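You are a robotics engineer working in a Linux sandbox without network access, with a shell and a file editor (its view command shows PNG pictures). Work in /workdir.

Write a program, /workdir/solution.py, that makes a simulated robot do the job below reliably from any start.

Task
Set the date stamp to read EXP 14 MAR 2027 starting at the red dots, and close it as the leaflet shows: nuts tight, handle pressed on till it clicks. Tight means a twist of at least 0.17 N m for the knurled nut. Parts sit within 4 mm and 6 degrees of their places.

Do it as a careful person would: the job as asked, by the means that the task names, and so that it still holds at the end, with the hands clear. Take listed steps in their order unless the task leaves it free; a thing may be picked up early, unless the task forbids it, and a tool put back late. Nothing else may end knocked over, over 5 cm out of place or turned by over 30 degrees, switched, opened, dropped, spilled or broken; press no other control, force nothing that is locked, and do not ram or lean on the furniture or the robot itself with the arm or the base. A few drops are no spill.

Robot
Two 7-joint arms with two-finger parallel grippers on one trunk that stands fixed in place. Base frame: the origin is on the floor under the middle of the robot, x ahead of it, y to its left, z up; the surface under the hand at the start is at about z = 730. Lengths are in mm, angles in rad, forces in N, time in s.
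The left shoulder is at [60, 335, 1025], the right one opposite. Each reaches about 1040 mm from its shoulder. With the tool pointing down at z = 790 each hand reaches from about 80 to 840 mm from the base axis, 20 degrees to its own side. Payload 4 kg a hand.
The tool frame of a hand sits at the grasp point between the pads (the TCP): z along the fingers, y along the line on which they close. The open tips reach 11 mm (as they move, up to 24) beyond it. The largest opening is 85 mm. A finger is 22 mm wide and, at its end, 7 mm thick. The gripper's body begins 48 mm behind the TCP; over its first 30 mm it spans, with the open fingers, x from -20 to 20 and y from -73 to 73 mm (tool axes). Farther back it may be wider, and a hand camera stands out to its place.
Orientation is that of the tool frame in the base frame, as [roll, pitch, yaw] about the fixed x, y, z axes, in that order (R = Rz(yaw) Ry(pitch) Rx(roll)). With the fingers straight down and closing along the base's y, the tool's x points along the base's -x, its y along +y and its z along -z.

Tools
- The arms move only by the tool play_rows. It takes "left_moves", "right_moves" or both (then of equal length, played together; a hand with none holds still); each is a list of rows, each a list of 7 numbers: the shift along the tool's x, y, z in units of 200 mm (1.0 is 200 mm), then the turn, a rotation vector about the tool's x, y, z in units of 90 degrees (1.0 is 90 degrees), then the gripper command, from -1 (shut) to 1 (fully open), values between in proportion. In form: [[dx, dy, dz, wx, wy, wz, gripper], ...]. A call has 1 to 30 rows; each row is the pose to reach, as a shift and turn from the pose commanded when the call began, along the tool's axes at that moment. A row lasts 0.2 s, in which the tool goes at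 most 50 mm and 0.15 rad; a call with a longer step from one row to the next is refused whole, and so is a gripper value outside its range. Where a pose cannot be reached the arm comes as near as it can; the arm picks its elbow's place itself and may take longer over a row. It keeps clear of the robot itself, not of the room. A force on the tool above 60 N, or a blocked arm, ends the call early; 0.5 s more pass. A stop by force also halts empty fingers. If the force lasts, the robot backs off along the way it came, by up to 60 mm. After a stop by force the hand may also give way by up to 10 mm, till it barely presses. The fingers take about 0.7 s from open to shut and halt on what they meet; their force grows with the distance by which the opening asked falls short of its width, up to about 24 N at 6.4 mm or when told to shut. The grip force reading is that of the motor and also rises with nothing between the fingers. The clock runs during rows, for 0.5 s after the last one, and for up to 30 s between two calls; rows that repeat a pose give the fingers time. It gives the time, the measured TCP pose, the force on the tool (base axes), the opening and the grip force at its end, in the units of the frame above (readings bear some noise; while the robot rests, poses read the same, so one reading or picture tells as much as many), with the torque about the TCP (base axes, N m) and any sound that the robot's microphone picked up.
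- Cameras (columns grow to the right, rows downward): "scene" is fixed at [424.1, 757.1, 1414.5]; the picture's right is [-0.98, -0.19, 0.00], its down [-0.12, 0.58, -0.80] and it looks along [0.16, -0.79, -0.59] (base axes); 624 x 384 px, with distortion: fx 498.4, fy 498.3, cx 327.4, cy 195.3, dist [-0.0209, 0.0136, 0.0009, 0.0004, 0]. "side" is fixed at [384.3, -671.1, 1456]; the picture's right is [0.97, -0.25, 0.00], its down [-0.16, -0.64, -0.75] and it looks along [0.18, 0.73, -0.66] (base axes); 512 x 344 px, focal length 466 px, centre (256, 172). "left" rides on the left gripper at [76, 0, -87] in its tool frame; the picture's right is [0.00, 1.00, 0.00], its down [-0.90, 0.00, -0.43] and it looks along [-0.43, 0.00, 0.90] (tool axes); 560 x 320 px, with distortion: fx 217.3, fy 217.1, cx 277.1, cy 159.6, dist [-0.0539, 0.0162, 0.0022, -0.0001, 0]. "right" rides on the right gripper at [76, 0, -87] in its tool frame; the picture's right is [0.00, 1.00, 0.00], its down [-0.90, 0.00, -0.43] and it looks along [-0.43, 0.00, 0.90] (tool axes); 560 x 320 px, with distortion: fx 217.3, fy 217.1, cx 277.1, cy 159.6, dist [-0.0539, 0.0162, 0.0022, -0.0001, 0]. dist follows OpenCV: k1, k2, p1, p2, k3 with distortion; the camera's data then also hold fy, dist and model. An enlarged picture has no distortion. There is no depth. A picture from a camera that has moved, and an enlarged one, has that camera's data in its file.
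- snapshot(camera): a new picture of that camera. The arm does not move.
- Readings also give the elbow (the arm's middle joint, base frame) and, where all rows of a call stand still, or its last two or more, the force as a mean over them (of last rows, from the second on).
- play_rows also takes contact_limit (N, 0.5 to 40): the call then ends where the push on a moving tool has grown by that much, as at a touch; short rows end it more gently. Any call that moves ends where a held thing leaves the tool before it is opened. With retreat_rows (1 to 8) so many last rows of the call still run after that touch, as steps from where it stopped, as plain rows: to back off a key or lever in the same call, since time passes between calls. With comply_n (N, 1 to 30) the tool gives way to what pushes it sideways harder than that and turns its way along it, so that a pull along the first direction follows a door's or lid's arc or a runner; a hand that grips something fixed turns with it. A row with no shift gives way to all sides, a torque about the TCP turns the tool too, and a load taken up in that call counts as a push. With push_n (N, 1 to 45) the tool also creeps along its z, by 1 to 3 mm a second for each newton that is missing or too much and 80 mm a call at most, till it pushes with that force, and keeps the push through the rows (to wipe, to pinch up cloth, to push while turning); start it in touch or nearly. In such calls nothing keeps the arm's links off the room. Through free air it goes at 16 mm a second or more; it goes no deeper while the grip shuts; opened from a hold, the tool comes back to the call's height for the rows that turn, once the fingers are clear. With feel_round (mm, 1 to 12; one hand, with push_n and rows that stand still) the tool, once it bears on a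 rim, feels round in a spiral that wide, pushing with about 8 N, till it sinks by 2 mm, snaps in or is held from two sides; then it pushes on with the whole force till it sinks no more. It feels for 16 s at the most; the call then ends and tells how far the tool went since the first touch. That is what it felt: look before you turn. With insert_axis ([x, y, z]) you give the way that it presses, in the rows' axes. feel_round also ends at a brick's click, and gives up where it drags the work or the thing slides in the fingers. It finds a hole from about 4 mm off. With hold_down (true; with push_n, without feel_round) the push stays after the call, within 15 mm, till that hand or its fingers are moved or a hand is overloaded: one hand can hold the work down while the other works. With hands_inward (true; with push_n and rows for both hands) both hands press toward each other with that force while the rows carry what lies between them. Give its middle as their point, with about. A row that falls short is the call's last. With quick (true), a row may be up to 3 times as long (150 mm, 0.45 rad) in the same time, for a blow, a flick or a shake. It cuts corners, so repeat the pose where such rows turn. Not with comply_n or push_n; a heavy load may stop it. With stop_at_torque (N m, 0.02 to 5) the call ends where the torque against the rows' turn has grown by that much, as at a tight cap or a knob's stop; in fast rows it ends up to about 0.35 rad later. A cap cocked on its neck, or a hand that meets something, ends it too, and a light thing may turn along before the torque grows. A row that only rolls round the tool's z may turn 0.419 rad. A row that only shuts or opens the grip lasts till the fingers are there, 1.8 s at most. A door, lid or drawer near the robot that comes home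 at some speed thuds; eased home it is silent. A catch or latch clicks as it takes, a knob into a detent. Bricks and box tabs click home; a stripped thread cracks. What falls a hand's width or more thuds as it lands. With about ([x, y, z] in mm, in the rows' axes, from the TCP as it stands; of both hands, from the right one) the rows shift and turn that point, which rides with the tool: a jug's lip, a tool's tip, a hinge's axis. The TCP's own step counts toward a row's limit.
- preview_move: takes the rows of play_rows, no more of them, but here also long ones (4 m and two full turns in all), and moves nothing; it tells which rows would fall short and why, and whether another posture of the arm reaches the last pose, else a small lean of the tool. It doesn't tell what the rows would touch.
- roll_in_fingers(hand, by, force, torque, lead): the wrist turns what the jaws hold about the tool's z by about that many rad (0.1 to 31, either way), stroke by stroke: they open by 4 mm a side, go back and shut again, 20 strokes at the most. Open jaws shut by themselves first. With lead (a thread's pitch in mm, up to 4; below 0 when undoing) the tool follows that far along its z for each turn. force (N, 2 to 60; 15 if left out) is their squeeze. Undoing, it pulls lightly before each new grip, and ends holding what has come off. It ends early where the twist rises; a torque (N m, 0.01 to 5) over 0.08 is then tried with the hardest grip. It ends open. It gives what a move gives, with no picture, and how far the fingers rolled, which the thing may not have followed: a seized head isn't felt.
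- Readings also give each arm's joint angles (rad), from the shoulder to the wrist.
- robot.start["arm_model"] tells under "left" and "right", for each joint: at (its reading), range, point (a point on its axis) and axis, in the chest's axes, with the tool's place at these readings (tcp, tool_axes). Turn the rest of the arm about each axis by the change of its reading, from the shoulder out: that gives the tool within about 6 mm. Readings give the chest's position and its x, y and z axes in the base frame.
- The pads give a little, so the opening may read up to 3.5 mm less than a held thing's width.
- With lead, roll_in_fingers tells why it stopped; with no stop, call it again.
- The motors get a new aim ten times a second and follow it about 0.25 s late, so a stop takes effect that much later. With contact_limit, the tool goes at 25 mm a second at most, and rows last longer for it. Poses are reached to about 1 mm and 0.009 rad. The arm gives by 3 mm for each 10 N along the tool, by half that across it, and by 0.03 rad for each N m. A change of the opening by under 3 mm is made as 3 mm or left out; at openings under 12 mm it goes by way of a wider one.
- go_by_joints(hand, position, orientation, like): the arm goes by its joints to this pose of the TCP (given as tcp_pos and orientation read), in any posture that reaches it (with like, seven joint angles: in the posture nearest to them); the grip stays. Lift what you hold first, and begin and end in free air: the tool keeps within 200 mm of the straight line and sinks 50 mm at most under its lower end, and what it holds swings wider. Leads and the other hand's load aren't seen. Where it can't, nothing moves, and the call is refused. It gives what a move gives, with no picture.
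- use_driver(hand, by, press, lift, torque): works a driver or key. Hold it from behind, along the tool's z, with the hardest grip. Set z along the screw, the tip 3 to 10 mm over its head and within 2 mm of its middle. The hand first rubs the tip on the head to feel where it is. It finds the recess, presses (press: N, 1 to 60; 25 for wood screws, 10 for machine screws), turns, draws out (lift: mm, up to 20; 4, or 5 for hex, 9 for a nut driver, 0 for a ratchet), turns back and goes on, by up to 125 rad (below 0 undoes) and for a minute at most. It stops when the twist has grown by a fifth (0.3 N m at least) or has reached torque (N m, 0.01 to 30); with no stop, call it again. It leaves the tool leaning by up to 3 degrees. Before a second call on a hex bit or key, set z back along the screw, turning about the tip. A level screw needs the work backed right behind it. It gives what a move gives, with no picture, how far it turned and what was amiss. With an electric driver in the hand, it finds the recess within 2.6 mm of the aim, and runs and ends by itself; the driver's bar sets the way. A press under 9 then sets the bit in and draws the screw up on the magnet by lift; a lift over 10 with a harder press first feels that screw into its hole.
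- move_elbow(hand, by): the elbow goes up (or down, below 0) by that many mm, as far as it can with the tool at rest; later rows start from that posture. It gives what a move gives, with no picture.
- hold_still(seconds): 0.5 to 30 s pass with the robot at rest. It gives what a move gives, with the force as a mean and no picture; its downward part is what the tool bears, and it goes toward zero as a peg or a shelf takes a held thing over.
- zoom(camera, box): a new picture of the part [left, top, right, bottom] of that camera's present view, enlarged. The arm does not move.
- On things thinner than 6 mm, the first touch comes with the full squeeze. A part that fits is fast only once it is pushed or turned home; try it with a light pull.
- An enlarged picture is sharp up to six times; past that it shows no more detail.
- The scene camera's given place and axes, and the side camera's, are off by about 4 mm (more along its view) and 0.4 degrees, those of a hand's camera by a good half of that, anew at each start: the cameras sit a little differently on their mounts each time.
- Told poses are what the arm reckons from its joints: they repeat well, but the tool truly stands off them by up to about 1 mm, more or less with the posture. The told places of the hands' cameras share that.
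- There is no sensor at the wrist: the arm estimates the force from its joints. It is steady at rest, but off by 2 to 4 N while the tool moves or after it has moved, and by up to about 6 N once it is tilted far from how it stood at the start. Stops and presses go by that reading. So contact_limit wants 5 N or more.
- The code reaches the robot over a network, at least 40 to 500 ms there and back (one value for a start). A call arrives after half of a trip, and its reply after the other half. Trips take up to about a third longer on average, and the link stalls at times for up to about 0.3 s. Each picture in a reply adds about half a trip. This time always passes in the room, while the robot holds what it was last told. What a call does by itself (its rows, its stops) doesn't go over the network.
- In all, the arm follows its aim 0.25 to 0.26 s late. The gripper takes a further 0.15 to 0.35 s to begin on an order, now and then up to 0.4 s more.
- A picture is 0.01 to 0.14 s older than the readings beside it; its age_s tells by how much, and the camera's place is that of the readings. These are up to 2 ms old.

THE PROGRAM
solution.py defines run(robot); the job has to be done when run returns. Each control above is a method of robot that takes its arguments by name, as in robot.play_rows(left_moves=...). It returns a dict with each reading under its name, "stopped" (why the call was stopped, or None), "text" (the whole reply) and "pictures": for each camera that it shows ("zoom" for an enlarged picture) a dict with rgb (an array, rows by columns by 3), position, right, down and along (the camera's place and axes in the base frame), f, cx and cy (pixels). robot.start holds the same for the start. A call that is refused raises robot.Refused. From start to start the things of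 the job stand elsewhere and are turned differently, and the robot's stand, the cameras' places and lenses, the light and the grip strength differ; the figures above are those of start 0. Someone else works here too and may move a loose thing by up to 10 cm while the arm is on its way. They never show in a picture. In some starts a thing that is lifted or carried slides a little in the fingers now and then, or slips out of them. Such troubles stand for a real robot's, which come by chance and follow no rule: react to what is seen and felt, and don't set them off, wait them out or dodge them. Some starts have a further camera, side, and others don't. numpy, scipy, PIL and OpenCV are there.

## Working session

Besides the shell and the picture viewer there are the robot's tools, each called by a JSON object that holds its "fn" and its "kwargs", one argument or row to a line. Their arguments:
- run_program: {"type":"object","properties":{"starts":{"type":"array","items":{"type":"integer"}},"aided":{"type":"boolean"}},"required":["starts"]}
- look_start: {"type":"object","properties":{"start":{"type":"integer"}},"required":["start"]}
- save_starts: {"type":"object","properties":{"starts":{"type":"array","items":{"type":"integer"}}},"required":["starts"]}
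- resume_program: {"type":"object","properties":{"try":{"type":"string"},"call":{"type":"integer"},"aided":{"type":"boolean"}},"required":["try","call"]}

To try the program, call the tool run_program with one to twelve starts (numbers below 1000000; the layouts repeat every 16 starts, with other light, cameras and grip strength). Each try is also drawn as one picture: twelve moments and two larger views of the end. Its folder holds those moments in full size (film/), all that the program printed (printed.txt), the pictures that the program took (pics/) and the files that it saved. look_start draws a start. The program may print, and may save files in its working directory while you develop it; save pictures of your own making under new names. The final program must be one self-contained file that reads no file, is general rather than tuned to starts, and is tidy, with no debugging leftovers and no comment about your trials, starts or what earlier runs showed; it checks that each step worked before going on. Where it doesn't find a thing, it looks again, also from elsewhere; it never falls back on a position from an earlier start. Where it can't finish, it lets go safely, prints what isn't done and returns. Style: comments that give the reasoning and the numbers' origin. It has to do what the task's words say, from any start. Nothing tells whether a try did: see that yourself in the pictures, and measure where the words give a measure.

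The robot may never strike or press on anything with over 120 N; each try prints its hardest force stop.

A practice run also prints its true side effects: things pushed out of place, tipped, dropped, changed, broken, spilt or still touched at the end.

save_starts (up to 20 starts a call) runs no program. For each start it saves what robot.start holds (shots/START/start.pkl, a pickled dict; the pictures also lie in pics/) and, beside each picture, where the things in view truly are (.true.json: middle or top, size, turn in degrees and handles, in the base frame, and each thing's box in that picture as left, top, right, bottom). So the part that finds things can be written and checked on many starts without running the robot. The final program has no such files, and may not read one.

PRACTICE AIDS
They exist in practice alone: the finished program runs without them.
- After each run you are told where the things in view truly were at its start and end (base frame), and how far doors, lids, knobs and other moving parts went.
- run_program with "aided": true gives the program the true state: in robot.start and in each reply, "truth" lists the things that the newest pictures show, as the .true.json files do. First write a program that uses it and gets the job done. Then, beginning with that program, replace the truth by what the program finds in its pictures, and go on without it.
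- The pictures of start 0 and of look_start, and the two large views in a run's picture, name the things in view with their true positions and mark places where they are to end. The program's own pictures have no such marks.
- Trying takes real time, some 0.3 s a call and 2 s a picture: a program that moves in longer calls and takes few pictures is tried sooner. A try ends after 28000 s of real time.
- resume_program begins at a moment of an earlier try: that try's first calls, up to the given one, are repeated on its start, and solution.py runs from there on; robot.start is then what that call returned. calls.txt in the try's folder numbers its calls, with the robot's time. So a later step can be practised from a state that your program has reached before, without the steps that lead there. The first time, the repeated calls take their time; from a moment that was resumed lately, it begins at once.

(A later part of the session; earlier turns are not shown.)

```bash
cd /workdir && cat src/70_bench.py src/80_handling.py
```

```text
# ---------------------------------------------------------------- moving about and looking

MARGIN = 2.5                     # kept from loose things, whose places are known to about 2 mm


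class Bench:
    """The two arms and what is known of the work: the frame, the loose things and those fitted."""

    def __init__(self, robot):
        self.link = Link(robot)
        self.arms = [Arm(self.link, "left"), Arm(self.link, "right")]
        self.active = None            # one arm works at a time while the other waits in its parking place
        self.frame = None
        self.things, self.fitted = [], []
        self.margin = MARGIN

    def by_turn(self):
        """The arms, the one that is at work first."""
        return sorted(self.arms, key=lambda arm: arm is not self.active)

    def unbar(self):
        for arm in self.arms:
            arm.barred = []

    def room(self):
        """What the whole arm has to keep clear of."""
        if self.frame is not None:
            return [Box(self.frame, (-1500, WALL, -800), (1500, WALL + 200, 1200)), leaflet(self.frame, 6),
                    Box(np.eye(4), (-200, -450, 0), (140, 450, 1080))]                 # the robot's own trunk
        # nothing is seen yet: stay above the leaflet's height, and go out no farther than to park or turn round
        left, right = (max(540, abs(arm.start[1, 3]) + 170) for arm in self.arms)
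        return [Box(np.eye(4), *corners) for corners in (((150, -900, 0), (1500, 900, START_HEIGHT + 280)),
                                                         ((-500, left, 0), (1500, 1500, 2000)),
                                                         ((-500, -1500, 0), (1500, -right, 2000)))]

    def obstacles(self, but=()):
        """What the fingers have to keep clear of, the table first."""
        return [Box(self.frame, (-700, -500, -200), (700, 600, TABLE + 1.5)),
                Box(self.frame, (*BOARD_SIZE[0], TABLE), (*BOARD_SIZE[1], BOARD + 1.5)),
                *stamp_frame(self.frame, 1.5), *self.room(),
                *(box for thing in self.fitted for box in thing.boxes()),
                *(box for thing in self.things if thing not in but for box in thing.boxes(self.margin))]

    def skyline(self):
        """What to stay above on the way: the height of a standing block anywhere, and all that is taller."""
        if self.frame is None:
            return self.room()
        top = self.frame[2, 3] + BOARD + 38
        return [Box(np.eye(4), (100, -900, 0), (1500, 900, top)), *self.room(),
                *(box for box in stamp_frame(self.frame, 5)[1:3]),
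                *(box for thing in self.things + self.fitted for box in thing.boxes(4)
                  if carry(box.pose, shell(-box.half, box.half, 1e3))[:, 2].max() > top)]

    def parking(self, arm):
        return shift(370, arm.side * 400, START_HEIGHT + 440) @ aimed(180 + arm.side * 10, 0)

    def park(self, arm):
        self.travel(arm, self.parking(arm))
        self.active = None

    def travel(self, arm, goal):
        """Go to a pose in free air by the joints, over higher poses where the direct way is not clear."""
        if self.active not in (None, arm):
            self.park(self.active)
        self.active = arm
        boxes, start = self.skyline(), arm.read("joint angles")

        def above(t, by):
            """Higher, and nearer to the shoulder as far as the reach wants it."""
            inward = unit((arm.shoulder - at(t)) * (1, 1, 0))
            return next((higher for back in range(0, 200, 20)
                         if arm.stretch(higher := shift(*back * inward + by * Z) @ t) < REACH - 10), t)

        def room(joints):
            return clearance(arm.outline(joints, arm.width), boxes)

        def clear(a, b):
            least = min(0, room(a) - 1, room(b) - 1)      # the ends have been checked against the things themselves
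            return all(room(joints) >= least for joints in np.linspace(a, b, int(np.abs(b - a).max() / 0.06) + 2))

        up, over = above(arm.now, 50), above(goal, 50)
        high, high_over = above(arm.now, 150), above(goal, 150)
        for route in ([], [up], [over], [up, over], [high, high_over], [up, high, self.parking(arm), high_over, over]):
            postures = [arm.posture(t) for t in route + [goal]]
            if any(joints is None for joints in postures) or any(room(joints) < 0 for joints in postures[:-1]):
                continue
            if all(map(clear, [start] + postures, postures)):
                try:
                    for t, joints in zip(route + [goal], postures):
                        arm.swing(t, joints)
                    return
                except self.link.robot.Refused as refusal:
                    self.link.log("refused", refusal)  #DBG
                    start = arm.read("joint angles")
        arm.barred.append(goal)
        raise Blocked(f"the {arm.name} arm found no clear way")

    def go_look(self, point, distance, arm=None, yaw=0, tilt=15):
        """Bring a camera to this distance from a point, as nearly as can be with the given tilt and yaw
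        (from facing away from the shoulder); at tilt 15 it looks straight down. Returns the arm."""
        views = []
        for other, turned, tilted, farther in product([arm] if arm else self.arms, range(-150, 180, 30),
                                                      range(-5, 60, 10), (0, 60)):
            away = np.degrees(np.arctan2(*(point - other.shoulder)[1::-1]))
            axes = aimed(30 * round(away / 30) + 180 + turned, tilted)
            sight = carry(axes, (-np.sin(rad(15)), 0, np.cos(rad(15))))      # the middle of the view above the fingers
            t = shift(*point - (distance + farther) * sight - carry(axes, CAMERA)) @ axes
            cost = abs(tilted - tilt) + abs(turned - yaw) / 6 + farther / 4 + 14 * (self.active not in (None, other))
            views.append((cost + other.stretch(t) / 1000, other, t))
        for _, other, t in sorted(views, key=lambda view: view[0]):
            joints = other.posture(t, REACH - 10)
            if joints is not None and clearance(other.outline(joints, other.width), self.skyline()) > 5:
                try:
                    self.travel(other, t)
                    return other
                except Blocked:
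                    continue
        raise Trouble("a place on the board cannot be looked at")

    def find_frame(self):
        """Find the frame, then learn from several views of it how each hand's camera really sits."""
        for arm in self.arms:
            arm.slide((0, 0, START_HEIGHT + 420 - arm.now[2, 3]), 40)
        for arm in self.arms:
            self.park(arm)
        for x, y in ((640, 0), (640, 220), (640, -220), (450, 0)):
            point = np.array([x, y, START_HEIGHT + 30])
            picture = self.go_look(point, 460, tilt=25).picture(point, 430)
            self.frame = find_frame(picture, point[2])
            if self.frame is not None:
                break
        else:
            raise Trouble("the stamp's frame was not found")
        views, heights = {arm: [] for arm in self.by_turn()}, []
        for arm, pictures in views.items():
            # opposite turns tell the camera's offset from the frame's place, opposite tilts tell the heights
            for distance, yaw, tilt in ((200, -90, 45), (290, -30, 15), (170, 30, 15), (200, 90, 45)):
                self.go_look(at(self.frame), distance, arm, yaw, tilt)
                pictures += [arm.picture(carry(self.frame, (x, 0, 10)), span) for x, span in ((0, 170), (-85, 85), (85, 85))]
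            self.frame, share = fit_edges(pictures, FRAME_EDGES, self.frame, (5, 5, 8, 0, 0, 0.05),
                                          (6, 5, 3, 2, 1, 1, 0.7), calibrate=arm)
            self.link.log("frame", arm.name, at(self.frame).round(2), np.degrees(heading(self.frame)).round(2), share, (six(arm.mount) * (1, 1, 1, 1e3, 1e3, 1e3)).round(2))  #DBG
            if share < 0.5:
                raise Trouble(f"the frame does not look as it should to the {arm.name} camera")
            heights.append(self.frame[2, 3])
        # the height is the least certain figure, so both cameras are made to agree on the mean
        self.frame = level(self.frame, np.mean(heights))
        for arm, pictures in views.items():
            fit_edges(pictures, FRAME_EDGES, self.frame, (2, 2, 0, 0, 0, 0.01), (2.5, 1.5, 1, 0.7), calibrate=arm)

    def take_stock(self, pictures):
        """Bring the list of loose things up to date with these pictures."""
        found = find_things(pictures, self.frame, self.fitted)

        def gone(old):
            votes, area = sum(np.ravel(picture.overlap(old.kind.matt(old.pose), old.pose[None], picture.votes)) for picture in pictures)
            # near the board's edge the height may have been mistaken, so only the place on the table counts
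            return (any(gap(level(old.pose, 0), level(new.pose, 0)) < 13 for new in found)
                    or showing(pictures, old.kind, old.pose) and votes < -0.3 * area)

        self.things = [old for old in self.things if not gone(old)] + found
        self.link.log("stock", *[f"{t.kind.name}{at(t.pose).round().astype(int).tolist()}/{np.degrees(lean(t.pose)):.0f}:{t.match:.2f}" for t in found])  #DBG
        return found

    def survey(self, places):
        """Look down on each of these places (x, y in the frame's axes) that is not yet well seen."""
        pictures = []
        for place in places:
            point = carry(self.frame, (*place, 0))
            patch = point + shell((-75, -75, 0), (75, 75, 0), 75)
            if not pictures or not np.any([picture.shows(patch) for picture in pictures], 0).all():
                pictures.append(self.go_look(point, 340).picture(point, 230))
        self.take_stock(pictures)

    def survey_board(self, offset=0):
        rows = [[(x + offset, y + offset / 2) for y in (-150, -25, 100)] for x in (-270, -135, 0, 135, 270)]
        places = [place for k, row in enumerate(rows) for place in row[::(-1) ** k]]
        self.survey(places if gap(self.frame @ shift(-100), self.arms[self.active is self.arms[1]].now)
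                    < gap(self.frame @ shift(100), self.arms[self.active is self.arms[1]].now) else places[::-1])


# ---------------------------------------------------------------- taking parts and putting them down

PICK_GAPS = (8, 5.5, 3.5)        # room beside each pad on the way to a part, the most that neighbours allow
LEAVE_GAPS = (4,)
TOUCH = 8.0                      # N; the force reading is off by up to 6 N
SPARES = [BLOCKS[name] for name in ("3", "5", "MAY")]       # not needed, so left where they are


class Handler(Bench):
    """Gets a loose part into the fingers, in a grasp in which it can be fitted."""

    def __init__(self, robot):
        super().__init__(robot)
        self.lost_at = None           # where a part was last seen before it went missing
        self.misses = []              # the poses at which parts turned out not to be
        self.lay = None               # the way the part in the fingers lay before it was taken

    def doubt(self, thing):
        return sum(gap(thing.pose, t) < 15 for t in self.misses)

    def choose(self, kind):
        """The handiest loose part of a kind, searched for ever more widely if none is known.
        Each miss at a place costs one more search before that place is believed again."""
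        first = 0 if self.lost_at is None else 1
        if first:
            self.look_again(kind)
        for search in range(first, 6):
            trusted = [thing for thing in self.things if self.doubt(thing) <= search]
            # a label that is nowhere to be seen must be on a block that has tipped over
            tipped = [thing for thing in trusted if kind.label is not None and thing.kind in TIPPED
                      and thing.kind.half[0] == kind.half[0]]
            known = [thing for thing in trusted if thing.kind is kind
                     or thing in tipped and on_frame(self.frame, at(thing.pose))] or tipped
            if known:
                return min(known, key=lambda thing: (self.doubt(thing), not on_board(self.frame, at(thing.pose), -5),
                                                     thing.match < 0.4, gap(thing.pose, self.frame)))
            self.survey_board(15 * search - 35)
        raise Trouble(f"no {kind.name} was found")

    def look_again(self, kind):
        """Search round the place where a part went missing and, if it is not on the board there, on the stamp."""
        point, self.lost_at, before = self.lost_at, None, self.things
        place = carry(inv(self.frame), point)[:2]
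        self.survey(np.clip(place + [(0, 0), (-70, 60), (-70, -60), (70, -60), (70, 60)], (-330, -200), (330, 110)))
        turned_up = [thing for thing in self.things if (thing.kind is kind or thing.kind in TIPPED) and thing.match > 0.4
                     and all(gap(thing.pose, old.pose) > 8 for old in before)]
        if not turned_up and kind is not PLATE and on_frame(self.frame, point, 40):
            point = carry(self.frame, (np.clip(place[0], -70, 70), 0, 10))
            pictures = [self.go_look(point, 260, yaw=yaw, tilt=tilt).picture(point, 200)
                        for yaw, tilt in ((0, 15), (-60, 40), (60, 40))]
            stray = find_on_stamp(pictures, self.frame, self.fitted, kind)
            self.link.log("stray", stray and (stray.kind.name, carry(inv(self.frame), at(stray.pose)).round(1), round(np.degrees(lean(stray.pose))), round(stray.match, 2)))  #DBG
            if stray:
                self.things = [thing for thing in self.things if gap(thing.pose, stray.pose) > 20] + [stray]

    def miss(self, thing, why):
        """Strike a part off the list, to be looked for again."""
        self.things = [other for other in self.things if other is not thing]
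        self.lost_at = at(thing.pose)
        self.misses.append(thing.pose)
        return Missed(f"the {thing.kind.name} {why}")

    def inspect(self, thing):
        """Look at a part and its neighbours from close by, after each miss from another side.
        Returns the part as it is now."""
        point, size, doubt = at(thing.pose), thing.kind.half.max(), self.doubt(thing)
        distance, span = 180 + 2.5 * size, 120 + 1.5 * size
        pictures = [self.go_look(point, distance, yaw=(0, 60, -60)[doubt % 3], tilt=25 if doubt else 15).picture(point, span)]
        if not on_frame(self.frame, point, 10):
            near = [new for new in self.take_stock(pictures) if gap(new.pose, thing.pose) < 20]
            if not near:
                raise self.miss(thing, "is not where it was")
            thing = min(near, key=lambda new: gap(new.pose, thing.pose))
            if (lean(thing.pose) < 0.2 or thing.kind is HANDLE) and on_board(self.frame, at(thing.pose), 20) and not doubt:
                return thing
        # One view does not tell what a part stands on or how it leans.
        pictures += [self.go_look(point, distance - 40, yaw=yaw, tilt=45).picture(point, span - 40) for yaw in (-60, 60)]
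        tips = 0.3 * (lean(thing.pose) > 0.2 and not thing.kind.round)
        sight = unit(at(thing.pose) - at(pictures[0].camera))
        fits = [refit(pictures, thing.kind, shift(*rise * sight / sight[2]) @ thing.pose, (2, 2, 3, tips, tips, 1.5 / size))
                for rise in (0, BOARD - TABLE, TABLE - BOARD)]
        self.link.log("views", *[fit and (at(fit.pose).round(1), round(np.degrees(lean(fit.pose))), round(fit.match, 2)) for fit in fits])  #DBG
        if not any(fits):
            raise self.miss(thing, "does not look the same from other sides")
        thing.pose = max(filter(None, fits), key=lambda fit: fit.match).pose
        return thing

    def fit_for(self, arm, kind, grasp, goal):
        """The tool's pose and opening with which this arm can fit a part in this grasp, or None."""
        return reach_for(arm, kind, grasp, goal, self.obstacles(), LEAVE_GAPS)

    def holds(self, kind, t, *others):
        """The pairs of arm and grasp that suit a part at pose t and, if any are given, at one of the other poses."""
        also = {grasp for other in others for grasp in usable(kind, other)}
        return [(arm, grasp) for grasp in usable(kind, t) if grasp in also or not others for arm in self.by_turn()]

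    def ways_to_take(self, thing, holds, t=None):
        """Those of the holds (arm, grasp) in which a part can be taken, where it is or at the pose t,
        each with the tool's pose and the opening."""
        boxes = self.obstacles([thing])
        for arm, grasp in holds:
            reach = reach_for(arm, thing.kind, grasp, thing.pose if t is None else t, boxes, PICK_GAPS)
            if reach:
                yield arm, grasp, *reach

    def spots(self, thing):
        """Free places on the board in front of the frame or beside it, those with room all round first."""
        places = carry(self.frame, cells((-250, -170, BOARD), (250, 110, BOARD), 20))
        boxes = self.obstacles([thing] if thing.kind is PLATE else [])[2:]
        room = np.min([box.distance(places + 10 * Z) for box in boxes], 0)
        stretch = np.max([np.linalg.norm((places - arm.shoulder)[:, :2], axis=1) for arm in self.arms], 0)
        cost = 6 * np.maximum(0, 65 - room) + np.abs(stretch - 600) + 0.3 * np.linalg.norm(places - at(self.frame), axis=1)
        chosen = []
        for k in np.argsort(cost):
            if room[k] > 38 and all(np.linalg.norm(places[k] - other) > 55 for other in chosen):
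                chosen.append(places[k])
        return chosen[:12]

    def places(self, thing, rests, wanted):
        """Poses on free spots of the board, lying in one of the ways rests, from which a part could be taken
        in one of the holds wanted (None: in any)."""
        kind, boxes = thing.kind, self.obstacles([thing])[2:]
        for spot, angle, rest in product(self.spots(thing), range(0, 360, 45), rests):
            t = shift(*spot) @ turn(Z, heading(self.frame) + rad(angle)) @ rest
            fits = clearance(moved(t, kind.balls), boxes) > 5 and on_board(self.frame, carry(t, kind.balls[:, :3])).all()
            if fits and (wanted is None or any(self.ways_to_take(thing, wanted, t))):
                yield t

    def restage(self, thing, rests, wanted):
        """A way to take a part so that it can be put down at one of those places, and the places; or None."""
        ways = list(islice(self.ways_to_take(thing, self.holds(thing.kind, thing.pose, *rests)), 12))
        places = self.places(thing, rests, wanted) if ways else []
        for t in places:
            for way in ways:
                if way[1] in usable(thing.kind, t) and any(self.ways_to_take(thing, [way[:2]], t)):
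                    return way, chain([t], places)
        return None

    def plan(self, thing, fitting):
        """The next move with a part, or None: the way to take it and, unless it can go straight into the stamp,
        places to leave it. fitting: the holds in which it could be fitted; None if its label is not yet known."""
        kind = thing.kind
        if lean(thing.pose) < 0.2:
            way = next(self.ways_to_take(thing, fitting or []), None)
            return (way, None) if way else self.restage(thing, [kind.upright], fitting)
        # A quarter turn takes a grasp that leans by 45 degrees, so a part on its head goes on its side first.
        turns = [turn(axis, rad(angle)) for axis in (X, Y) for angle in (90, -90)] if lean(thing.pose) > 2.4 else [np.eye(4)]
        rests, lying = [kind.resting(t) for t in turns], kind.settled(thing.pose)
        # if the hand cannot lean that way here, the part is first moved as it lies
        return (self.restage(thing, rests, fitting if len(rests) == 1 else None)
                or self.restage(thing, [lying], self.holds(kind, lying, *rests)))

    def make_room(self, thing, fitting):
        """For a part that the fingers cannot get at: a neighbour and the move that takes it out of the way,
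        or else the part itself and a move that passes closer to the neighbours."""
        others = [other for other in self.things
                  if other is not thing and other.kind not in SPARES and gap(other.pose, thing.pose) < 130]
        for other in sorted(others, key=lambda other: gap(other.pose, thing.pose)):
            self.things.remove(other)
            in_the_way = self.plan(thing, fitting)
            self.things.append(other)
            if in_the_way and self.restage(other, [other.kind.settled(other.pose)], None):
                other = self.inspect(other)
                return other, self.restage(other, [other.kind.settled(other.pose)], None)
        self.margin = 0
        move = self.plan(thing, fitting)
        self.margin = MARGIN
        return thing, move

    def fetch(self, kind, goal):
        """Take a part of this kind so that it can be fitted at the pose goal. Returns the arm."""
        fitting = [(arm, grasp) for arm, grasp in self.holds(kind, goal) if grasp.fits and self.fit_for(arm, kind, grasp, goal)]
        if not fitting:
            raise Trouble(f"the {kind.name}'s place is out of reach")
        for _ in range(6):
            thing = self.inspect(self.choose(kind))
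            if thing.kind is kind or thing.kind in TIPPED:
                wanted = fitting if thing.kind is kind else None
                move = self.plan(thing, wanted)
                if move is None:
                    thing, move = self.make_room(thing, wanted)
                if move is None:
                    self.unbar()
                    raise self.miss(thing, "cannot be taken where it is")
                way, places = move
                self.pick(thing, *way)
                if places is None:
                    return way[0]
                self.put_down(way[0], places)
        raise Missed(f"the {kind.name} could not be got into the right grasp")

    def close_up(self, arm, kind, t):
        picture = arm.picture(at(t), max(70, 1.4 * kind.half[0]))
        if kind is PLATE:         # its faint edges cannot be made out against the stamp
            picture.free &= ~picture.outline(stamp_frame(self.frame) + [box for thing in self.fitted for box in thing.boxes()], 3)
        return picture

    def pick(self, thing, arm, grasp, tool, opening):
        """Take a part. It is looked at before each move towards it, since someone may shift it."""
        kind = thing.kind
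        self.link.log("pick", kind.name, arm.name, at(thing.pose).round(1), at(tool).round(1), np.degrees([heading(tool), tool_lean(tool)]).round(), opening, (six(grasp.pose)[:3]).round(1), round(grasp.cover, 2))  #DBG
        arm.set_fingers(opening)
        self.travel(arm, hover(tool))
        for down in (False, True):
            seen = refit([self.close_up(arm, kind, thing.pose)], kind, thing.pose, np.multiply(FLAT, (2, 2, 0, 0, 0, 1 / kind.half.max())))
            self.link.log("seen", seen and ((at(seen.pose) - at(thing.pose)).round(2), round(np.degrees(six(seen.pose @ inv(thing.pose))[5]), 2), round(seen.match, 2)))  #DBG
            if seen is None or gap(seen.pose, thing.pose) > (3.5 if down else 7):
                arm.barred.append(tool)       # should it only be hard to see from here, come another way next time
                raise self.miss(thing, "has moved")
            # a round part's turn does not matter
            spin = inv(seen.pose) @ pose(thing.pose[:3, :3], at(seen.pose)) if kind.round and lean(thing.pose) < 0.3 else np.eye(4)
            tool, thing.pose = seen.pose @ spin @ inv(thing.pose) @ tool, seen.pose @ spin
            if not down:
                arm.steer(backed(tool, 20), 15)
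                if arm.steer(tool, 5, contact_limit=TOUCH)["stopped"]:
                    if gap(tool, arm.now) > 3.5:
                        raise self.miss(thing, "cannot be reached: the fingers touch something")
                    # the table is a little higher than reckoned, and the part with it
                    rise = arm.now[2, 3] + 1 - tool[2, 3]
                    tool, thing.pose = raised(tool, rise), raised(thing.pose, rise)
                    arm.slide(Z)
        if gap(tool, arm.now) > 1:
            arm.steer(tool)
        if abs(arm.set_fingers(0) - grasp.width) > 4:
            arm.set_fingers(opening)
            raise self.miss(thing, "is not between the pads as it should be")
        self.things.remove(thing)
        # the pads centre the part between them and square it up
        off = carry(inv(arm.now), at(tool)) * (1, 0, 1)
        arm.held, arm.grasp = Thing(kind, shift(*off) @ inv(grasp.pose)), grasp
        self.lay = kind.settled(thing.pose)
        self.close_up(arm, kind, thing.pose)  #DBG
        arm.slide(LIFT * Z, 12)

    def see_held(self, arm):
        """Measure where the part is between the pads. Returns whether it still sits about as it was taken."""
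        kind, tool = arm.held.kind, arm.now
        taken, axes = tool @ arm.held.pose, np.c_[unit(np.cross(tool[:3, 1], Z)), tool[:3, 1], Z]
        seen = refit([self.close_up(arm, kind, taken)], kind, taken, (2, 0.5, 0, 0, 0, 0.03 if kind is PLATE else 0), axes)
        self.link.log("held", seen and (((at(seen.pose) - at(taken)) @ axes).round(2), np.degrees(six(seen.pose @ inv(taken))[3:] @ axes).round(2), round(seen.match, 2)))  #DBG
        if seen:
            arm.held.pose = inv(tool) @ seen.pose
        return seen is not None and gap(seen.pose, taken) < 3

    def put_down(self, arm, places):
        """Put the held part down at the first of these poses that the arm can get to and that is free."""
        kind = arm.held.kind
        for place in places:
            reach = arm.grasp in usable(kind, place) and reach_for(arm, kind, arm.grasp, place, self.obstacles(), PICK_GAPS)
            if not reach:
                continue
            tool, opening = reach
            self.link.log("put", at(place).round(1), np.degrees([heading(tool), tool_lean(tool)]).round())  #DBG
            try:
                self.travel(arm, raised(tool, LIFT))
            except Blocked:
                continue
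            place = tool @ inv(arm.grasp.pose)
            self.see_held(arm)
            tool = place @ inv(arm.held.pose)
            if arm.steer(raised(tool, -4), 4, contact_limit=TOUCH)["stopped"]:
                if arm.now[2, 3] > tool[2, 3] + 12:      # more than it can have slid: something lies there
                    arm.barred.append(tool)
                    arm.slide((arm.aloft - arm.now[2, 3]) * Z)
                    continue
                arm.slide(0.5 * Z)
            self.things.append(Thing(kind, place))
            return self.let_go(arm, opening)
        raise Trouble(f"there is no place to put the {kind.name} down")

    def let_go(self, arm, opening):
        arm.held = None
        arm.set_fingers(opening)
        arm.play([backed(arm.order, 8), backed(arm.order, 20), hover(arm.order)])

    def back_off(self):
        """After a miss: get the hand up, and empty. A part that it still holds is put down, to be taken anew."""
        arm = self.active
        if arm is None:
            return
        if arm.held and not arm.holding:
            self.lost_at, arm.held = carry(arm.now, at(arm.held.pose)), None
        if arm.aloft > arm.now[2, 3] + 2:
            arm.slide((arm.aloft - arm.now[2, 3]) * Z, 10)
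        if arm.held:
            kind = arm.held.kind
            self.put_down(arm, self.places(arm.held, [kind.upright, self.lay], None))
```

```bash
cd /workdir && cat src/90_job.py
```

```text
# ---------------------------------------------------------------- the job

TEXT = ["EXP", "1", "4", "MAR", "2", "0", "2", "7"]
PLATE_TOP = TYPE_TOP + 10
PITCH = 1.0                      # of the studs' thread; a nut takes about 6.5 turns from its start to the plate
TIGHT = 0.3                      # N m; well over the 0.17 asked for, since the wrist's reading is noisy
TURN = 2 * np.pi


def ring(radius):
    """Sideways offsets to try at a hole: none, then round it, then twice as far round it."""
    return [np.zeros(3)] + [point for size in (radius, 2 * radius) for point in circle(0, size, 6)[[0, 3, 1, 4, 2, 5], :3]]


class Job(Handler):
    """The leaflet's steps."""

    def __init__(self, robot):
        super().__init__(robot)
        self.turned = dict.fromkeys(STUDS, 0.0)       # how far the nut on each stud has been turned
        self.target = None                            # the part in the fingers, as it is to sit in the stamp

    def see_frame(self, arm, point):
        """How far the frame is off its reckoned pose round a point, to this camera in this posture.
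        That takes in the frame's play in its cradle and the errors of arm and camera, about 1 mm each."""
        things = [thing for thing in self.fitted if thing.kind is not PLATE]
        things += [Thing(arm.held.kind, arm.now @ arm.held.pose)] if arm.held else []
        frame, share = fit_edges([arm.picture(point, 130)], FRAME_EDGES, self.frame, (1, 1, 0, 0, 0, 0.003),
                                 (2.5, 1.5, 1, 0.8), hiders=[box for thing in things for box in thing.boxes()])
        self.link.log("local", (carry(frame @ inv(self.frame), point) - point).round(2), round(share, 2))  #DBG
        return frame @ inv(self.frame) if share > 0.42 else np.eye(4)

    def line_up(self, kind, place):
        """Fetch a part and bring it over its place (in the frame's axes). Part and frame are measured from
        the same pose, so that the camera's errors cancel. Returns the arm, the tool's pose that puts the
        part there, and the opening to leave it."""
        goal = self.frame @ shift(*place)
        arm = self.fetch(kind, goal)
        reach = self.fit_for(arm, kind, arm.grasp, goal)
        if reach is None:
            raise Missed(f"something is now in the way of fitting the {kind.name}")
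        tool, opening = reach
        self.target = Thing(kind, tool @ inv(arm.grasp.pose))
        self.travel(arm, raised(tool, LIFT))
        if not self.see_held(arm):
            raise Missed(f"the {kind.name} has slid in the fingers")
        return arm, self.see_frame(arm, at(goal)) @ self.target.pose @ inv(arm.held.pose), opening

    def lower(self, arm, tool, heights, good, offsets):
        """Lower the held part towards the tool pose till it touches, taking aim anew at each of the heights.
        Where it sticks higher than good, lift it a little and try the next of the offsets (frame's axes)."""
        for offset in offsets:
            aim = shift(*self.frame[:3, :3] @ offset) @ tool
            for height in heights:
                if arm.steer(raised(aim, height), 6, contact_limit=TOUCH)["stopped"]:
                    break
            else:
                arm.steer(raised(aim, -1.5), 3, contact_limit=TOUCH)
            proud = arm.now[2, 3] - tool[2, 3]
            self.link.log("seat", (inv(self.frame)[:3, :3] @ (at(arm.now) - at(aim))).round(2), np.round(offset, 1))  #DBG
            if proud < good:
                return
            arm.slide(6 * Z)
            heights = [proud + 2.5] + [height for height in heights if height < proud]
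        raise Missed(f"the {arm.held.kind.name} does not go into its place")

    def close_up_to(self, arm, tool, beyond, rise=0.0):
        """Slide the held part along the slot towards the red dots till it touches, at most beyond mm
        past the tool pose. Returns that pose, shifted along the slot to where the hand got."""
        along = self.frame[:3, 0]
        arm.slide(rise * Z + ((at(tool) - at(arm.now)) @ along - beyond) * along, 2, contact_limit=TOUCH)
        self.link.log("slid", (inv(self.frame)[:3, :3] @ (at(arm.now) - at(tool))).round(2))  #DBG
        return shift(*(at(arm.now) - at(tool)) @ along * along) @ tool

    def leave(self, arm, tool, opening, spread=None):
        """Let go of a part. If a spread is given, see that it sits where the tool pose was to put it.
        Parts on the studs and the pin cannot shift, and the touch has told their height."""
        kind, goal = arm.held.kind, tool @ arm.held.pose
        self.let_go(arm, opening)
        if spread:
            seen = refit([self.close_up(arm, kind, goal)], kind, goal, spread, self.frame[:3, :3])
            self.link.log("check", seen and ((inv(self.frame)[:3, :3] @ (at(seen.pose) - at(goal))).round(2), round(seen.match, 2)))  #DBG
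            if seen is None or gap(seen.pose, goal) > 3.5 or seen.pose[2, 3] > goal[2, 3] + 2.8:
                self.lost_at = at(goal)
                raise Missed(f"the {kind.name} does not sit in its place")
        self.fitted.append(self.target)

    def set_block(self, kind, x):
        """Lower a block into the slot 3.5 mm short of its place, then slide it up to its neighbour.
        Its foot has only 0.5 mm to spare between the ledges, and stops 4.5 mm too high on them."""
        arm, tool, opening = self.line_up(kind, (x, 0, TYPE_TOP - 16.5))
        self.lower(arm, tool, (34, 22, 14.5, 7.5), 3,
                   [(3.5, y, 0) for y in (0, 0.5, -0.5)] + [(6, y, 0) for y in (0, 1, -1, 1.6, -1.6)])
        self.close_up_to(arm, tool, 1.2, 0.8)
        self.leave(arm, tool, opening, (2, 0.5, 2, 0, 0, 0))

    def set_wedge(self, x):
        """Its gap is only about 1 mm wider than the wedge. So it is first brought up to the last block's side
        just over the frame, which closes the row as well, and then goes down along that side."""
        arm, tool, opening = self.line_up(WEDGE, (x, 0, TYPE_TOP - 14))
        self.lower(arm, raised(tool, 18), (16,), 3, [(3.5, 0, 0), (6, 0, 0)])
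        tool = self.close_up_to(arm, tool, 2.5)
        self.lower(arm, tool, (15,), 2.5, [(dx, dy, 0) for dx in (0.2, -1, 1.5) for dy in (0, 0.6, -0.6, 1.3, -1.3)])
        arm.slide(0.3 * Z)
        self.leave(arm, tool, opening, (2, 0.5, 1, 0, 0, 0))

    def set_plate(self):
        """Its holes pass the studs' thin tips easily, but have only 0.7 mm to spare from 10.5 mm above its place."""
        arm, tool, opening = self.line_up(PLATE, (0, 0, TYPE_TOP + 5))
        self.lower(arm, tool, (36, 26, 19, 13), 2.5, ring(1.1) + ring(0.7))
        self.leave(arm, tool, opening)

    def set_nut(self, x):
        """Lower a nut over the stud's plain tip (15 mm above its place) to the thread's start (6.5 mm)."""
        arm, tool, opening = self.line_up(NUT, (x, 0, PLATE_TOP + 6.5))
        self.lower(arm, tool, (30, 23, 18), 11, ring(1.2))
        self.leave(arm, tool, opening)

    def go_over(self, place, opening):
        """Bring a hand over a place (frame's axes), as upright as its reach allows.
        Returns the arm and the tool's pose with the fingertips at that place."""
        point = carry(self.frame, place)
        for tilt, arm in product((0, 2, 3, 4, 8, 12), self.by_turn()):
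            away = np.degrees(np.arctan2(*(point - arm.shoulder)[1::-1]))
            tool = backed(shift(*point) @ aimed(away + 180, tilt), fingertip(opening))
            if arm.posture(tool) is not None and arm.posture(raised(tool, 25)) is not None:
                arm.set_fingers(opening)
                self.travel(arm, raised(tool, 25))
                self.link.log("over", arm.name, place, tilt)  #DBG
                return arm, self.see_frame(arm, point) @ tool
        raise Trouble("the stamp is out of reach")

    def screw(self, x, most):
        """Turn the nut on a stud till it has made most turns in all or is tight; returns whether it is tight.
        With their tips 4 mm over the plate the pads cover the nut all its way down."""
        arm, tool = self.go_over((x, 0, PLATE_TOP + 4), 34)
        tips, stops = carry(tool, fingertip(34) * Z), 0
        # noise can look like a twist, so tight means that it stopped the fingers again at once
        while stops < 2 and self.turned[x] < most * TURN - 0.2:
            aim = shift(*tips - carry(arm.now, fingertip(34) * Z)) @ arm.now
            if gap(aim, arm.now) > 1 and arm.steer(aim, 5, contact_limit=TOUCH)["stopped"]:
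                raise Missed("the fingers do not get round the nut")
            rolled, why = arm.roll(min(2 * TURN, most * TURN - self.turned[x]), TIGHT, PITCH)
            self.turned[x] += rolled
            self.link.log("rolled", x, rolled, round(self.turned[x] / TURN, 2), why)  #DBG
            if why and "twist" not in why:
                raise Missed(f"turning a nut was stopped: {why}")
            stops = 0 if not why else stops + 1 if rolled < 1.5 else 1
        arm.slide(25 * Z, 10)
        if stops == 2 and self.turned[x] < 4 * TURN:
            raise Trouble("a nut has jammed before it reached the plate")
        return stops == 2

    def tighten(self):
        """Tighten the nuts by turns. One nut drawn down alone would lever the plate up at the other."""
        if "truth" in self.link.last:  #DBG
            return self.probe()  #DBG
        for k, x in enumerate(2 * STUDS[::-1]):
            if not self.screw(x, 11 + k):
                raise Trouble("a nut does not come tight")

    def set_handle(self):
        """Set the handle on the pin, where it rests 1.4 mm above its place."""
        arm, tool, opening = self.line_up(HANDLE, (0, 0, PLATE_TOP + 34.5))
        self.lower(arm, tool, (30, 24, 19), 8, ring(1.2))
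        self.leave(arm, tool, opening)

    def press_handle(self):
        """Press on its top with the shut fingers, ever harder till it clicks; push fits take up to 45 N."""
        arm, tool = self.go_over((0, 0, PLATE_TOP + 69), 0)
        arm.steer(raised(tool, 7))
        if not arm.steer(raised(tool, -6), 2, contact_limit=TOUCH)["stopped"]:
            raise Trouble("the handle does not stand on the pin")
        for force in (15, 25, 35, 45):
            if not self.clicked():
                arm.play([arm.order] * 8, push_n=force)
                self.link.log("pressed", force, round(arm.now[2, 3] - tool[2, 3], 1))  #DBG
        arm.slide(30 * Z, 10)
        if not self.clicked():
            raise Missed("the handle did not click")

    def clicked(self):
        return any("snap" in sound or "click" in sound for sound in self.link.sounds)

    def look_round(self):
        self.find_frame()
        self.survey_board()

    def steps(self):
        """What is to be done, in the leaflet's order."""
        steps, end = [("finding the parts", self.look_round)], -SLOT_END + 0.3
        for name in TEXT:
            half = BLOCKS[name].half[0]
            steps.append((f"the block {name}", partial(self.set_block, BLOCKS[name], end + half)))
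            end += 2 * half
        steps += [("the wedge", partial(self.set_wedge, (end + SLOT_END) / 2)), ("the plate", self.set_plate)]
        for which, x in zip(("first", "second"), STUDS):
            steps += [(f"the {which} nut", partial(self.set_nut, x)), ("running it down", partial(self.screw, x, 5))]
        return steps + [("tightening the nuts", self.tighten), ("the handle", self.set_handle),
                        ("pressing it home", self.press_handle)]

    def attempt(self, step):
        """Do a step, backing off and starting it afresh after each miss."""
        self.misses = []
        self.unbar()
        for tries in range(10):
            try:
                if tries:
                    self.back_off()
                return step()
            except (Missed, self.link.robot.Refused) as miss:
                print(f"Setback: {miss}.")
                self.link.log("MISSED", miss)  #DBG
        raise Trouble("ten tries did not do it")

    def stand_clear(self):
        """Put down what is held and take the hand at work away."""
        with suppress(Trouble, self.link.robot.Refused):
            self.back_off()
        with suppress(Trouble, self.link.robot.Refused):
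            if self.active:
                self.park(self.active)
#DBG<

    def probe(self):
        def yaw(arm, x):
            point = carry(self.frame, (x, 0, 33))
            r = self.link.robot.snapshot(camera=arm.name)
            self.link.calls += 1
            ts = r["truth"]["things"] if isinstance(r["truth"], dict) else r["truth"]
            ts = [t for t in ts if "nut" in t["name"] and np.linalg.norm(t["centre"] - point) < 20]
            return ts and ts[0]["yaw"]
        for torque in (0.1, 0.2, 0.3, 0.3, 0.4, None, None):
            for x in STUDS[::-1]:
                arm, tool = self.go_over((x, 0, PLATE_TOP + 4), 34)
                arm.steer(tool, 5, contact_limit=TOUCH)
                y0 = yaw(arm, x)
                if torque:
                    rolled, why = arm.roll(1.5 * TURN, torque, PITCH)
                    self.link.log("probe", x, torque, y0, round(np.degrees(rolled)), yaw(arm, x), why[:40])
                else:
                    row = [arm.read("torque")[2]]
                    arm.set_fingers(0)
                    row.append(arm.read("torque")[2])
                    for _ in range(6):
                        arm.play([arm.order @ turn(Z, 0.1)])
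                        row.append(f"{arm.read('torque')[2]}@{yaw(arm, x)}")
                    g = arm.read("grip_force")
                    arm.set_fingers(34)
                    self.link.log("probe", x, "rows", g, y0, *row, arm.read("torque")[2], yaw(arm, x))
                arm.slide(25 * Z, 10)
#DBG>
#DBG<

    def checkpoint(self, done):
        import pickle
        robot, logf = self.link.robot, self.link.logf
        self.link.robot = self.link.logf = None
        names = {id(k): n for n, k in KINDS.items()}
        state = dict(done=done, turned=self.turned, calls=self.link.calls, frame=self.frame, active=self.active and self.active.name,
                     arms=[{k: v for k, v in vars(a).items() if k not in ("link", "held", "grasp")} for a in self.arms],
                     things=[(names[id(t.kind)], t.pose) for t in self.things], fitted=[(names[id(t.kind)], t.pose) for t in self.fitted])
        pickle.dump(state, open(f"ck{done:02d}.pkl", "wb"))
        self.link.robot, self.link.logf = robot, logf
        self.link.log(f"== done {done} at call {self.link.calls}")


KINDS = {**BLOCKS, "t14": TIPPED[0], "t28": TIPPED[1], "wedge": WEDGE, "nut": NUT, "handle": HANDLE, "plate": PLATE}


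def restore(robot, file=None):
    import pickle, glob
    if file is None:      # the checkpoint whose hands stand where the robot's do
        def far(f):
            s = pickle.load(open(f, "rb"))
            return sum(np.linalg.norm(at(a["order"]) - robot.start[a["name"] + "_tcp_pos"]) for a in s["arms"])
        file = min([f for r in open("/workdir/resume.txt").read().split() for f in glob.glob(f"/workdir/runs/{r}/ck*.pkl")], key=far)
    s = pickle.load(open(file, "rb"))
    job = Job.__new__(Job)
    job.link = Link(robot)
    job.link.calls = s["calls"]
    job.arms = []
    for a in s["arms"]:
        arm = Arm.__new__(Arm)
        vars(arm).update(dict(aloft=0), **a)
        vars(arm).update(barred=[], link=job.link, held=None, grasp=None)
        job.arms.append(arm)
    job.frame, job.lost_at, job.misses, job.margin, job.lay = s["frame"], None, [], MARGIN, None
    job.turned = s.get("turned", dict.fromkeys(STUDS, 0.0))
    job.active = next((a for a in job.arms if a.name == s["active"]), None)
    job.things, job.fitted = ([Thing(KINDS[n], t) for n, t in s[k]] for k in ("things", "fitted"))
    job.link.log("restored", file)
    return job, s["done"]
#DBG>


def run(robot):
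    job = Job(robot)
    steps = job.steps()
#DBG<
    total = len(steps)
    if robot.start["clock"] > 0:
        job, done = restore(robot)
        steps = job.steps()[done + 1:]
#DBG>
    try:
        while steps:
            job.attempt(steps[0][1])
            steps.pop(0)
            job.checkpoint(total - len(steps) - 1)  #DBG
        print("The stamp is set to EXP 14 MAR 2027 and closed.")
    except Trouble as trouble:
        print(f"Stopped: {trouble}. Not done: {', '.join(name for name, _ in steps)}.")
    job.stand_clear()
```

```bash
cd /workdir && cat src/40_picture.py src/45_fitting.py
```

```text
# ---------------------------------------------------------------- pictures

def ramp(value, low, high):
    """-1 at low, 1 at high, straight in between."""
    return np.clip(2 * (value - low) / (high - low) - 1, -1, 1)


class Picture:
    """An enlarged (so undistorted) picture from a hand's camera."""

    def __init__(self, data, arm):
        self.arm, self.tool, self.opening = arm, arm.now, arm.width
        self.told = pose(Rotation.from_matrix(np.array([data["right"], data["down"], data["along"]]).T).as_matrix(),
                         data["position"])
        self.f, self.centre = data["f"], np.array([data["cx"], data["cy"]])
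        self.rgb = cv2.GaussianBlur(data["rgb"].astype(np.float32), (0, 0), 0.9)
        self.size = np.array(self.rgb.shape[1::-1])

    @property
    def camera(self):
        return self.told @ self.arm.mount

    def pixels(self, points):
        seen = carry(inv(self.camera), points)
        return self.centre + self.f * seen[..., :2] / np.maximum(seen[..., 2:], 1)

    def point(self, pixels, z):
        """Where the rays through these pixels meet the height z."""
        rays = np.insert((pixels - self.centre) / self.f, 2, 1, axis=-1) @ self.camera[:3, :3].T
        return at(self.camera) + rays * (z - self.camera[2, 3]) / np.minimum(rays[..., 2:], -1e-3)

    def scale(self, point):
        """Pixels per mm at a point."""
        return self.f / carry(inv(self.camera), point)[..., 2]

    def inside(self, points, margin=3):
        pixels = self.pixels(points)
        return ((pixels > margin) & (pixels < self.size - margin)).all(-1)

    def shows(self, points, margin=3):
        """Which points lie in the picture and above the fingers, which rise from its lower edge."""
        x, _, z = np.moveaxis(carry(inv(self.tool), points) - CAMERA, -1, 0)
        return self.inside(points, margin) & (-x < 0.53 * z)      # the tips' corners stand at 0.58

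    @staticmethod
    def sample(image, pixels):
        flat = pixels.reshape(-1, pixels.shape[-2], 2).astype(np.float32)
        values = cv2.remap(image, flat[..., 0], flat[..., 1], cv2.INTER_LINEAR, borderMode=cv2.BORDER_CONSTANT)
        return values.reshape(pixels.shape[:-1] + image.shape[2:])

    @cached_property
    def tones(self):
        """Redness, blueness and brightness as logarithms against the green mat, which takes out the
        camera's colour cast and exposure. The mat is the greenest large area."""
        r, g, b = np.moveaxis(np.log(self.rgb + 4), -1, 0)
        tones = np.dstack([r - g, b - g, g])
        lit = tones[::4, ::4][g[::4, ::4] > np.log(30)]
        other = lit[:, :2].max(1)
        mat = np.median(lit[other <= np.percentile(other, 8)], 0)
        for _ in range(4):
            mat = np.median(lit[np.abs(lit - mat)[:, :2].sum(1) < 0.12], 0)
        return tones - mat

    def hidden(self, points, boxes):
        """Which points have one of these boxes in the 45 mm between them and the camera."""
        sight = points[:, None] + unit(at(self.camera) - points)[:, None] * np.arange(3, 46, 3)[:, None]
        return np.any([(box.distance(sight) < 1).any(1) for box in boxes] + [np.zeros(len(points), bool)], 0)

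    def match(self, edges, t, reach, hiders):
        """For the edge points in view (rows of place and direction), the strongest colour step across
        each, within reach mm. Returns the points, the pixels found and the way across in mm per pixel."""
        points = carry(t, edges[:, :3])
        keep = self.inside(points, 6) & ~self.hidden(points, hiders)
        keep[keep] = self.free[tuple(self.pixels(points[keep]).astype(int).T[::-1])]
        if not keep.any():
            return np.zeros((0, 3)), np.zeros((0, 2)), np.zeros((0, 2))
        edges, scale, pixels = edges[keep], self.scale(points[keep]), self.pixels(points[keep])
        along = unit(self.pixels(carry(t, edges[:, :3] + 0.1 * edges[:, 3:])) - pixels)
        across = along[:, ::-1] * (1, -1)
        far = np.ceil(max(2, reach * scale.mean())) + 1
        steps = np.arange(-far, far + 0.1, 0.5)
        lines = pixels[:, None] + steps[:, None] * across[:, None]
        colours = sum(self.sample(self.rgb, lines + k * along[:, None]) for k in (-1.5, 0, 1.5))
        rise = np.linalg.norm(colours[:, 2:] - colours[:, :-2], axis=2)
        peak = np.clip(rise.argmax(1), 1, len(steps) - 4)
        before, top, after = (rise[np.arange(len(peak)), peak + k] for k in (-1, 0, 1))
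        between = np.clip((before - after) / np.minimum(2 * (before - 2 * top + after), -1e-6), -1, 1)
        return edges[:, :3], pixels + (steps[peak + 1] + between / 2)[:, None] * across, across / scale[:, None]

    @cached_property
    def votes(self):
        """For each colour, how well each pixel fits it, from -1 to 1. The ramps lie between the clusters
        of (redness, blueness): mat (0, 0), greys (0.26, 0.1), wood (0.41, -0.3), brass (0.47, -0.8),
        red (1.4, -0.05) and the mat through the plate (0.03, 0.055)."""
        red, blue, light = np.moveaxis(self.tones, -1, 0)
        least = np.minimum.reduce
        grey = least([ramp(red, 0.08, 0.2), ramp(red, 0.5, 0.38), ramp(blue, -0.12, 0)])
        white = ramp(self.rgb.min(2), 170, 200)           # so bright that the camera cuts off its colour
        glare = least([ramp(light, 0.45, 0.65), ramp(blue, 0, -0.2)])
        glass = ramp(cv2.GaussianBlur(blue, (0, 0), 1), 0.005, 0.05)
        return self.free * np.array([
            least([ramp(red, 0.2, 0.08), -white]),
            least([ramp(blue, -0.05, -0.2), ramp(blue, -0.7, -0.5), ramp(red, 0.15, 0.3), ramp(red, 0.8, 0.6)]),
            least([np.maximum.reduce([ramp(blue, -0.35, -0.6), glare, np.minimum(white, 0)]), ramp(red, 0.85, 0.65)]),
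            least([ramp(red, 0.5, 0.85), ramp(blue + 0.2 * red, -0.06, 0.04)]),       # not orange
            least([grey, ramp(light, 0.05, -0.2)]),
            np.maximum(grey, white), glass], np.float32)

    def outline(self, boxes, margin=0.0):
        """The pixels that these boxes cover."""
        mask = np.zeros(self.size[::-1], np.uint8)
        for box in boxes:
            corners = carry(box.pose, shell(-box.half - margin, box.half + margin, 40))
            corners = corners[carry(inv(self.camera), corners)[:, 2] > 10]       # those in front of the lens
            if len(corners) > 2:
                cv2.fillConvexPoly(mask, cv2.convexHull(np.rint(self.pixels(corners)).astype(np.int32)), 1)
        return mask > 0

    @cached_property
    def free(self):
        """The pixels that the hand's own fingers leave free."""
        return ~self.outline([Box(self.tool @ side, *box, margin) for side in (np.eye(4), turn(Z, np.pi))
                              for box, margin in zip(finger_boxes(self.opening), (0.5, 1.5, 4, 4))])

    def overlap(self, skin, poses, votes):
        """For each pose of a skin, the sum of the votes over the pixels it covers, and their number."""
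        local = inv(self.camera) @ poses
        turned = local[:, :3, :3].transpose(0, 2, 1)
        points = skin[:, :3] @ turned + local[:, None, :3, 3]
        area = np.maximum(0, -((skin[:, 3:6] @ turned) * points).sum(-1)) * self.f ** 2 / points[..., 2] ** 3
        pixels = self.centre + self.f * points[..., :2] / points[..., 2:]
        area *= ((pixels > 0) & (pixels < self.size - 1)).all(-1)
        pixels[..., 1] += skin[:, 6] * self.size[1]        # the colours' maps are read as one tall picture
        return (area * self.sample(votes.reshape(-1, self.size[0]), pixels)).sum(1), area.sum(1)

    def brightness(self, point):
        """The picture in grey, as soft at this point as the label sheets are (0.5 mm)."""
        return cv2.GaussianBlur(self.rgb.mean(2), (0, 0), np.sqrt(max(0.1, (0.5 * self.scale(point)) ** 2 - 1.5)))


# ---------------------------------------------------------------- fitting models to pictures
# Each fit starts from a guess and varies it by a shift and a rotation vector about the guess's origin.
# spread gives the six likely sizes of that change (0 holds one fixed), along the given axes.

def varied(guess, axes, changes):
    """The guess under one change of six numbers, or under each of many."""
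    changes = np.asarray(changes, float)
    result = np.broadcast_to(guess, changes.shape[:-1] + (4, 4)).copy()
    result[..., :3, :3] = Rotation.from_rotvec(changes[..., 3:] @ axes.T).as_matrix() @ guess[:3, :3]
    result[..., :3, 3] += changes[..., :3] @ axes.T
    return result


def fit_edges(pictures, edges, guess, spread, reaches, axes=np.eye(3), hiders=(), calibrate=None):
    """Lay a model's edges on the pictures' colour edges, looking ever less far (reaches, mm) for them.
    If calibrate is an arm, the mount of its camera is fitted too.
    Returns the pose and the share of the edges in view that fit; chance alone gives a quarter."""
    spread = np.r_[spread, MOUNT_ERROR if calibrate else []]
    mount = six(calibrate.mount) / MOUNT_ERROR if calibrate else []
    x = np.r_[np.zeros(6), mount]

    def misses(x):
        if calibrate:
            calibrate.mount = nudge((x * spread)[6:])
        t = varied(guess, axes, (x * spread)[:6])
        return np.concatenate([((picture.pixels(carry(t, points)) - found) * across).sum(1)
                               for picture, points, found, across in matches])

    for reach in reaches:
        now = varied(guess, axes, (x * spread)[:6])
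        matches = [(picture, *picture.match(edges, now, reach, hiders)) for picture in pictures]
        if sum(len(match[1]) for match in matches) < 12:
            return guess, 0.0
        # Stray matches are levelled off. Neighbouring points share their error, so each counts as
        # 0.6 mm off, and as 2 mm among the many of a calibration.
        soft, error = max(0.16, reach / 4), 2 if calibrate else 0.6
        x = least_squares(lambda x: np.r_[np.arctan(misses(x) / soft) * soft / error, x], x, max_nfev=15).x
    fitted = varied(guess, axes, (x * spread)[:6])
    matches = [(picture, *picture.match(edges, fitted, 1.5, hiders)) for picture in pictures]
    return fitted, np.mean(np.abs(misses(x)) < 0.45)


def standard(values):
    values = values - values.mean(-1, keepdims=True)
    return values / np.maximum(np.linalg.norm(values, axis=-1, keepdims=True), 1e-3)


def evened(sheet):
    """A label's cells against the paper round them, which takes out the fingers' shadows.
    The rim is left out, as it blends with whatever is next to the block."""
    paper = cv2.morphologyEx(sheet, cv2.MORPH_CLOSE, np.ones((5, 5)))
    return standard((sheet / (paper + 1e-3))[2:-2, 1:-1].ravel())


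def fit_label(pictures, kind, guess, spread, axes=np.eye(3)):
    """Lay a block's label on the pictures. Returns the block's pose and the mean correlation."""
    spread, label = np.array(spread, float), evened(kind.label)
    images = [picture.brightness(at(guess)) for picture in pictures]

    def misses(x):
        points = carry(varied(guess, axes, x * spread), kind.label_points).reshape(*kind.label.shape, 3)
        return np.concatenate([evened(picture.sample(image, picture.pixels(points))) - label
                               for picture, image in zip(pictures, images)])

    x = np.zeros(6)
    for step in (0.25, 0.15, 0.1, 0.05, 0.05, 0.03, 0.03, 0.02):     # Gauss-Newton with ever finer differences
        slope = np.array([misses(x + step * e) - misses(x - step * e) for e in np.eye(6)[spread > 0]]) / (2 * step)
        free = x[spread > 0]
        x[spread > 0] -= np.linalg.solve(slope @ slope.T + 1e-3 * np.eye(len(free)), slope @ misses(x) + 1e-3 * free)
    return varied(guess, axes, x * spread), 1 - (misses(x) ** 2).sum() / (2 * len(pictures))


def climb(score, guess, spread, axes, rounds, count=96):
    """The pose that scores most. Each round tries many poses and narrows down on the best twelve."""
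    random = np.random.default_rng(0)
    middle, scatter = np.zeros(6), np.diag(spread)
    for _ in range(rounds):
        tries = middle + random.standard_normal((count, len(scatter))) @ scatter
        best = tries[np.argsort(score(varied(guess, axes, tries)))[-12:]]
        middle, scatter = best.mean(0), np.vstack([(best - middle) / np.sqrt(12) * 0.85, 0.3 * scatter])
    return varied(guess, axes, middle)


def fit_skin(views, skin, guess, spread, axes=np.eye(3), rounds=10):
    """Move a skin to where it gathers the most votes; views are pairs of a picture and its votes.
    Returns the pose, its votes and their mean."""
    t = climb(lambda poses: sum(picture.overlap(skin, poses, votes)[0] for picture, votes in views),
              guess, spread, axes, rounds)
    total, area = sum(np.ravel(picture.overlap(skin, t[None], votes)) for picture, votes in views)
    return t, total, total / max(area, 1)


def likeness(picture, kind, poses):
    """For each pose of a block, the correlation of the picture with its whole label, rim and all."""
    points = kind.label_points @ poses[:, :3, :3].transpose(0, 2, 1) + poses[:, None, :3, 3]
    return standard(picture.sample(picture.brightness(at(poses[0])), picture.pixels(points))) @ standard(kind.label.ravel())


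def refit(pictures, kind, guess, spread, axes=np.eye(3)):
    """A part's exact pose near a guess, as a Thing, or None if the pictures do not show it there."""
    spread = np.array(spread, float)
    if kind.label is not None:
        t, match = fit_label(pictures, kind, guess, spread / 2, axes)
        if match < 0.9:       # too far off for that: search more widely first
            guess = climb(partial(likeness, pictures[0], kind), guess, 1.5 * spread, axes, 6, 800)
            t, match = max((t, match), fit_label(pictures, kind, guess, spread / 2, axes), key=lambda fit: fit[1])
        return Thing(kind, t, match) if match > 0.83 else None
    views = [(picture, picture.votes) for picture in pictures]
    t, _, match = fit_skin(views, kind.matt(guess), guess, spread, axes, 14)
    if kind.edges is None or lean(guess) > 0.6:
        return Thing(kind, t, match) if match > 0.25 else None
    # mirror-like brass, the dark nut and the clear plate show their edges better than their colours
    t, share = max((fit_edges(pictures, kind.edges, start, spread, reaches, axes)
                    for start, reaches in product((guess, t), ((3.5, 2, 1, 0.7), (1.5, 1, 0.7)))), key=lambda fit: fit[1])
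    return Thing(kind, t, share) if share > 0.42 else None
```

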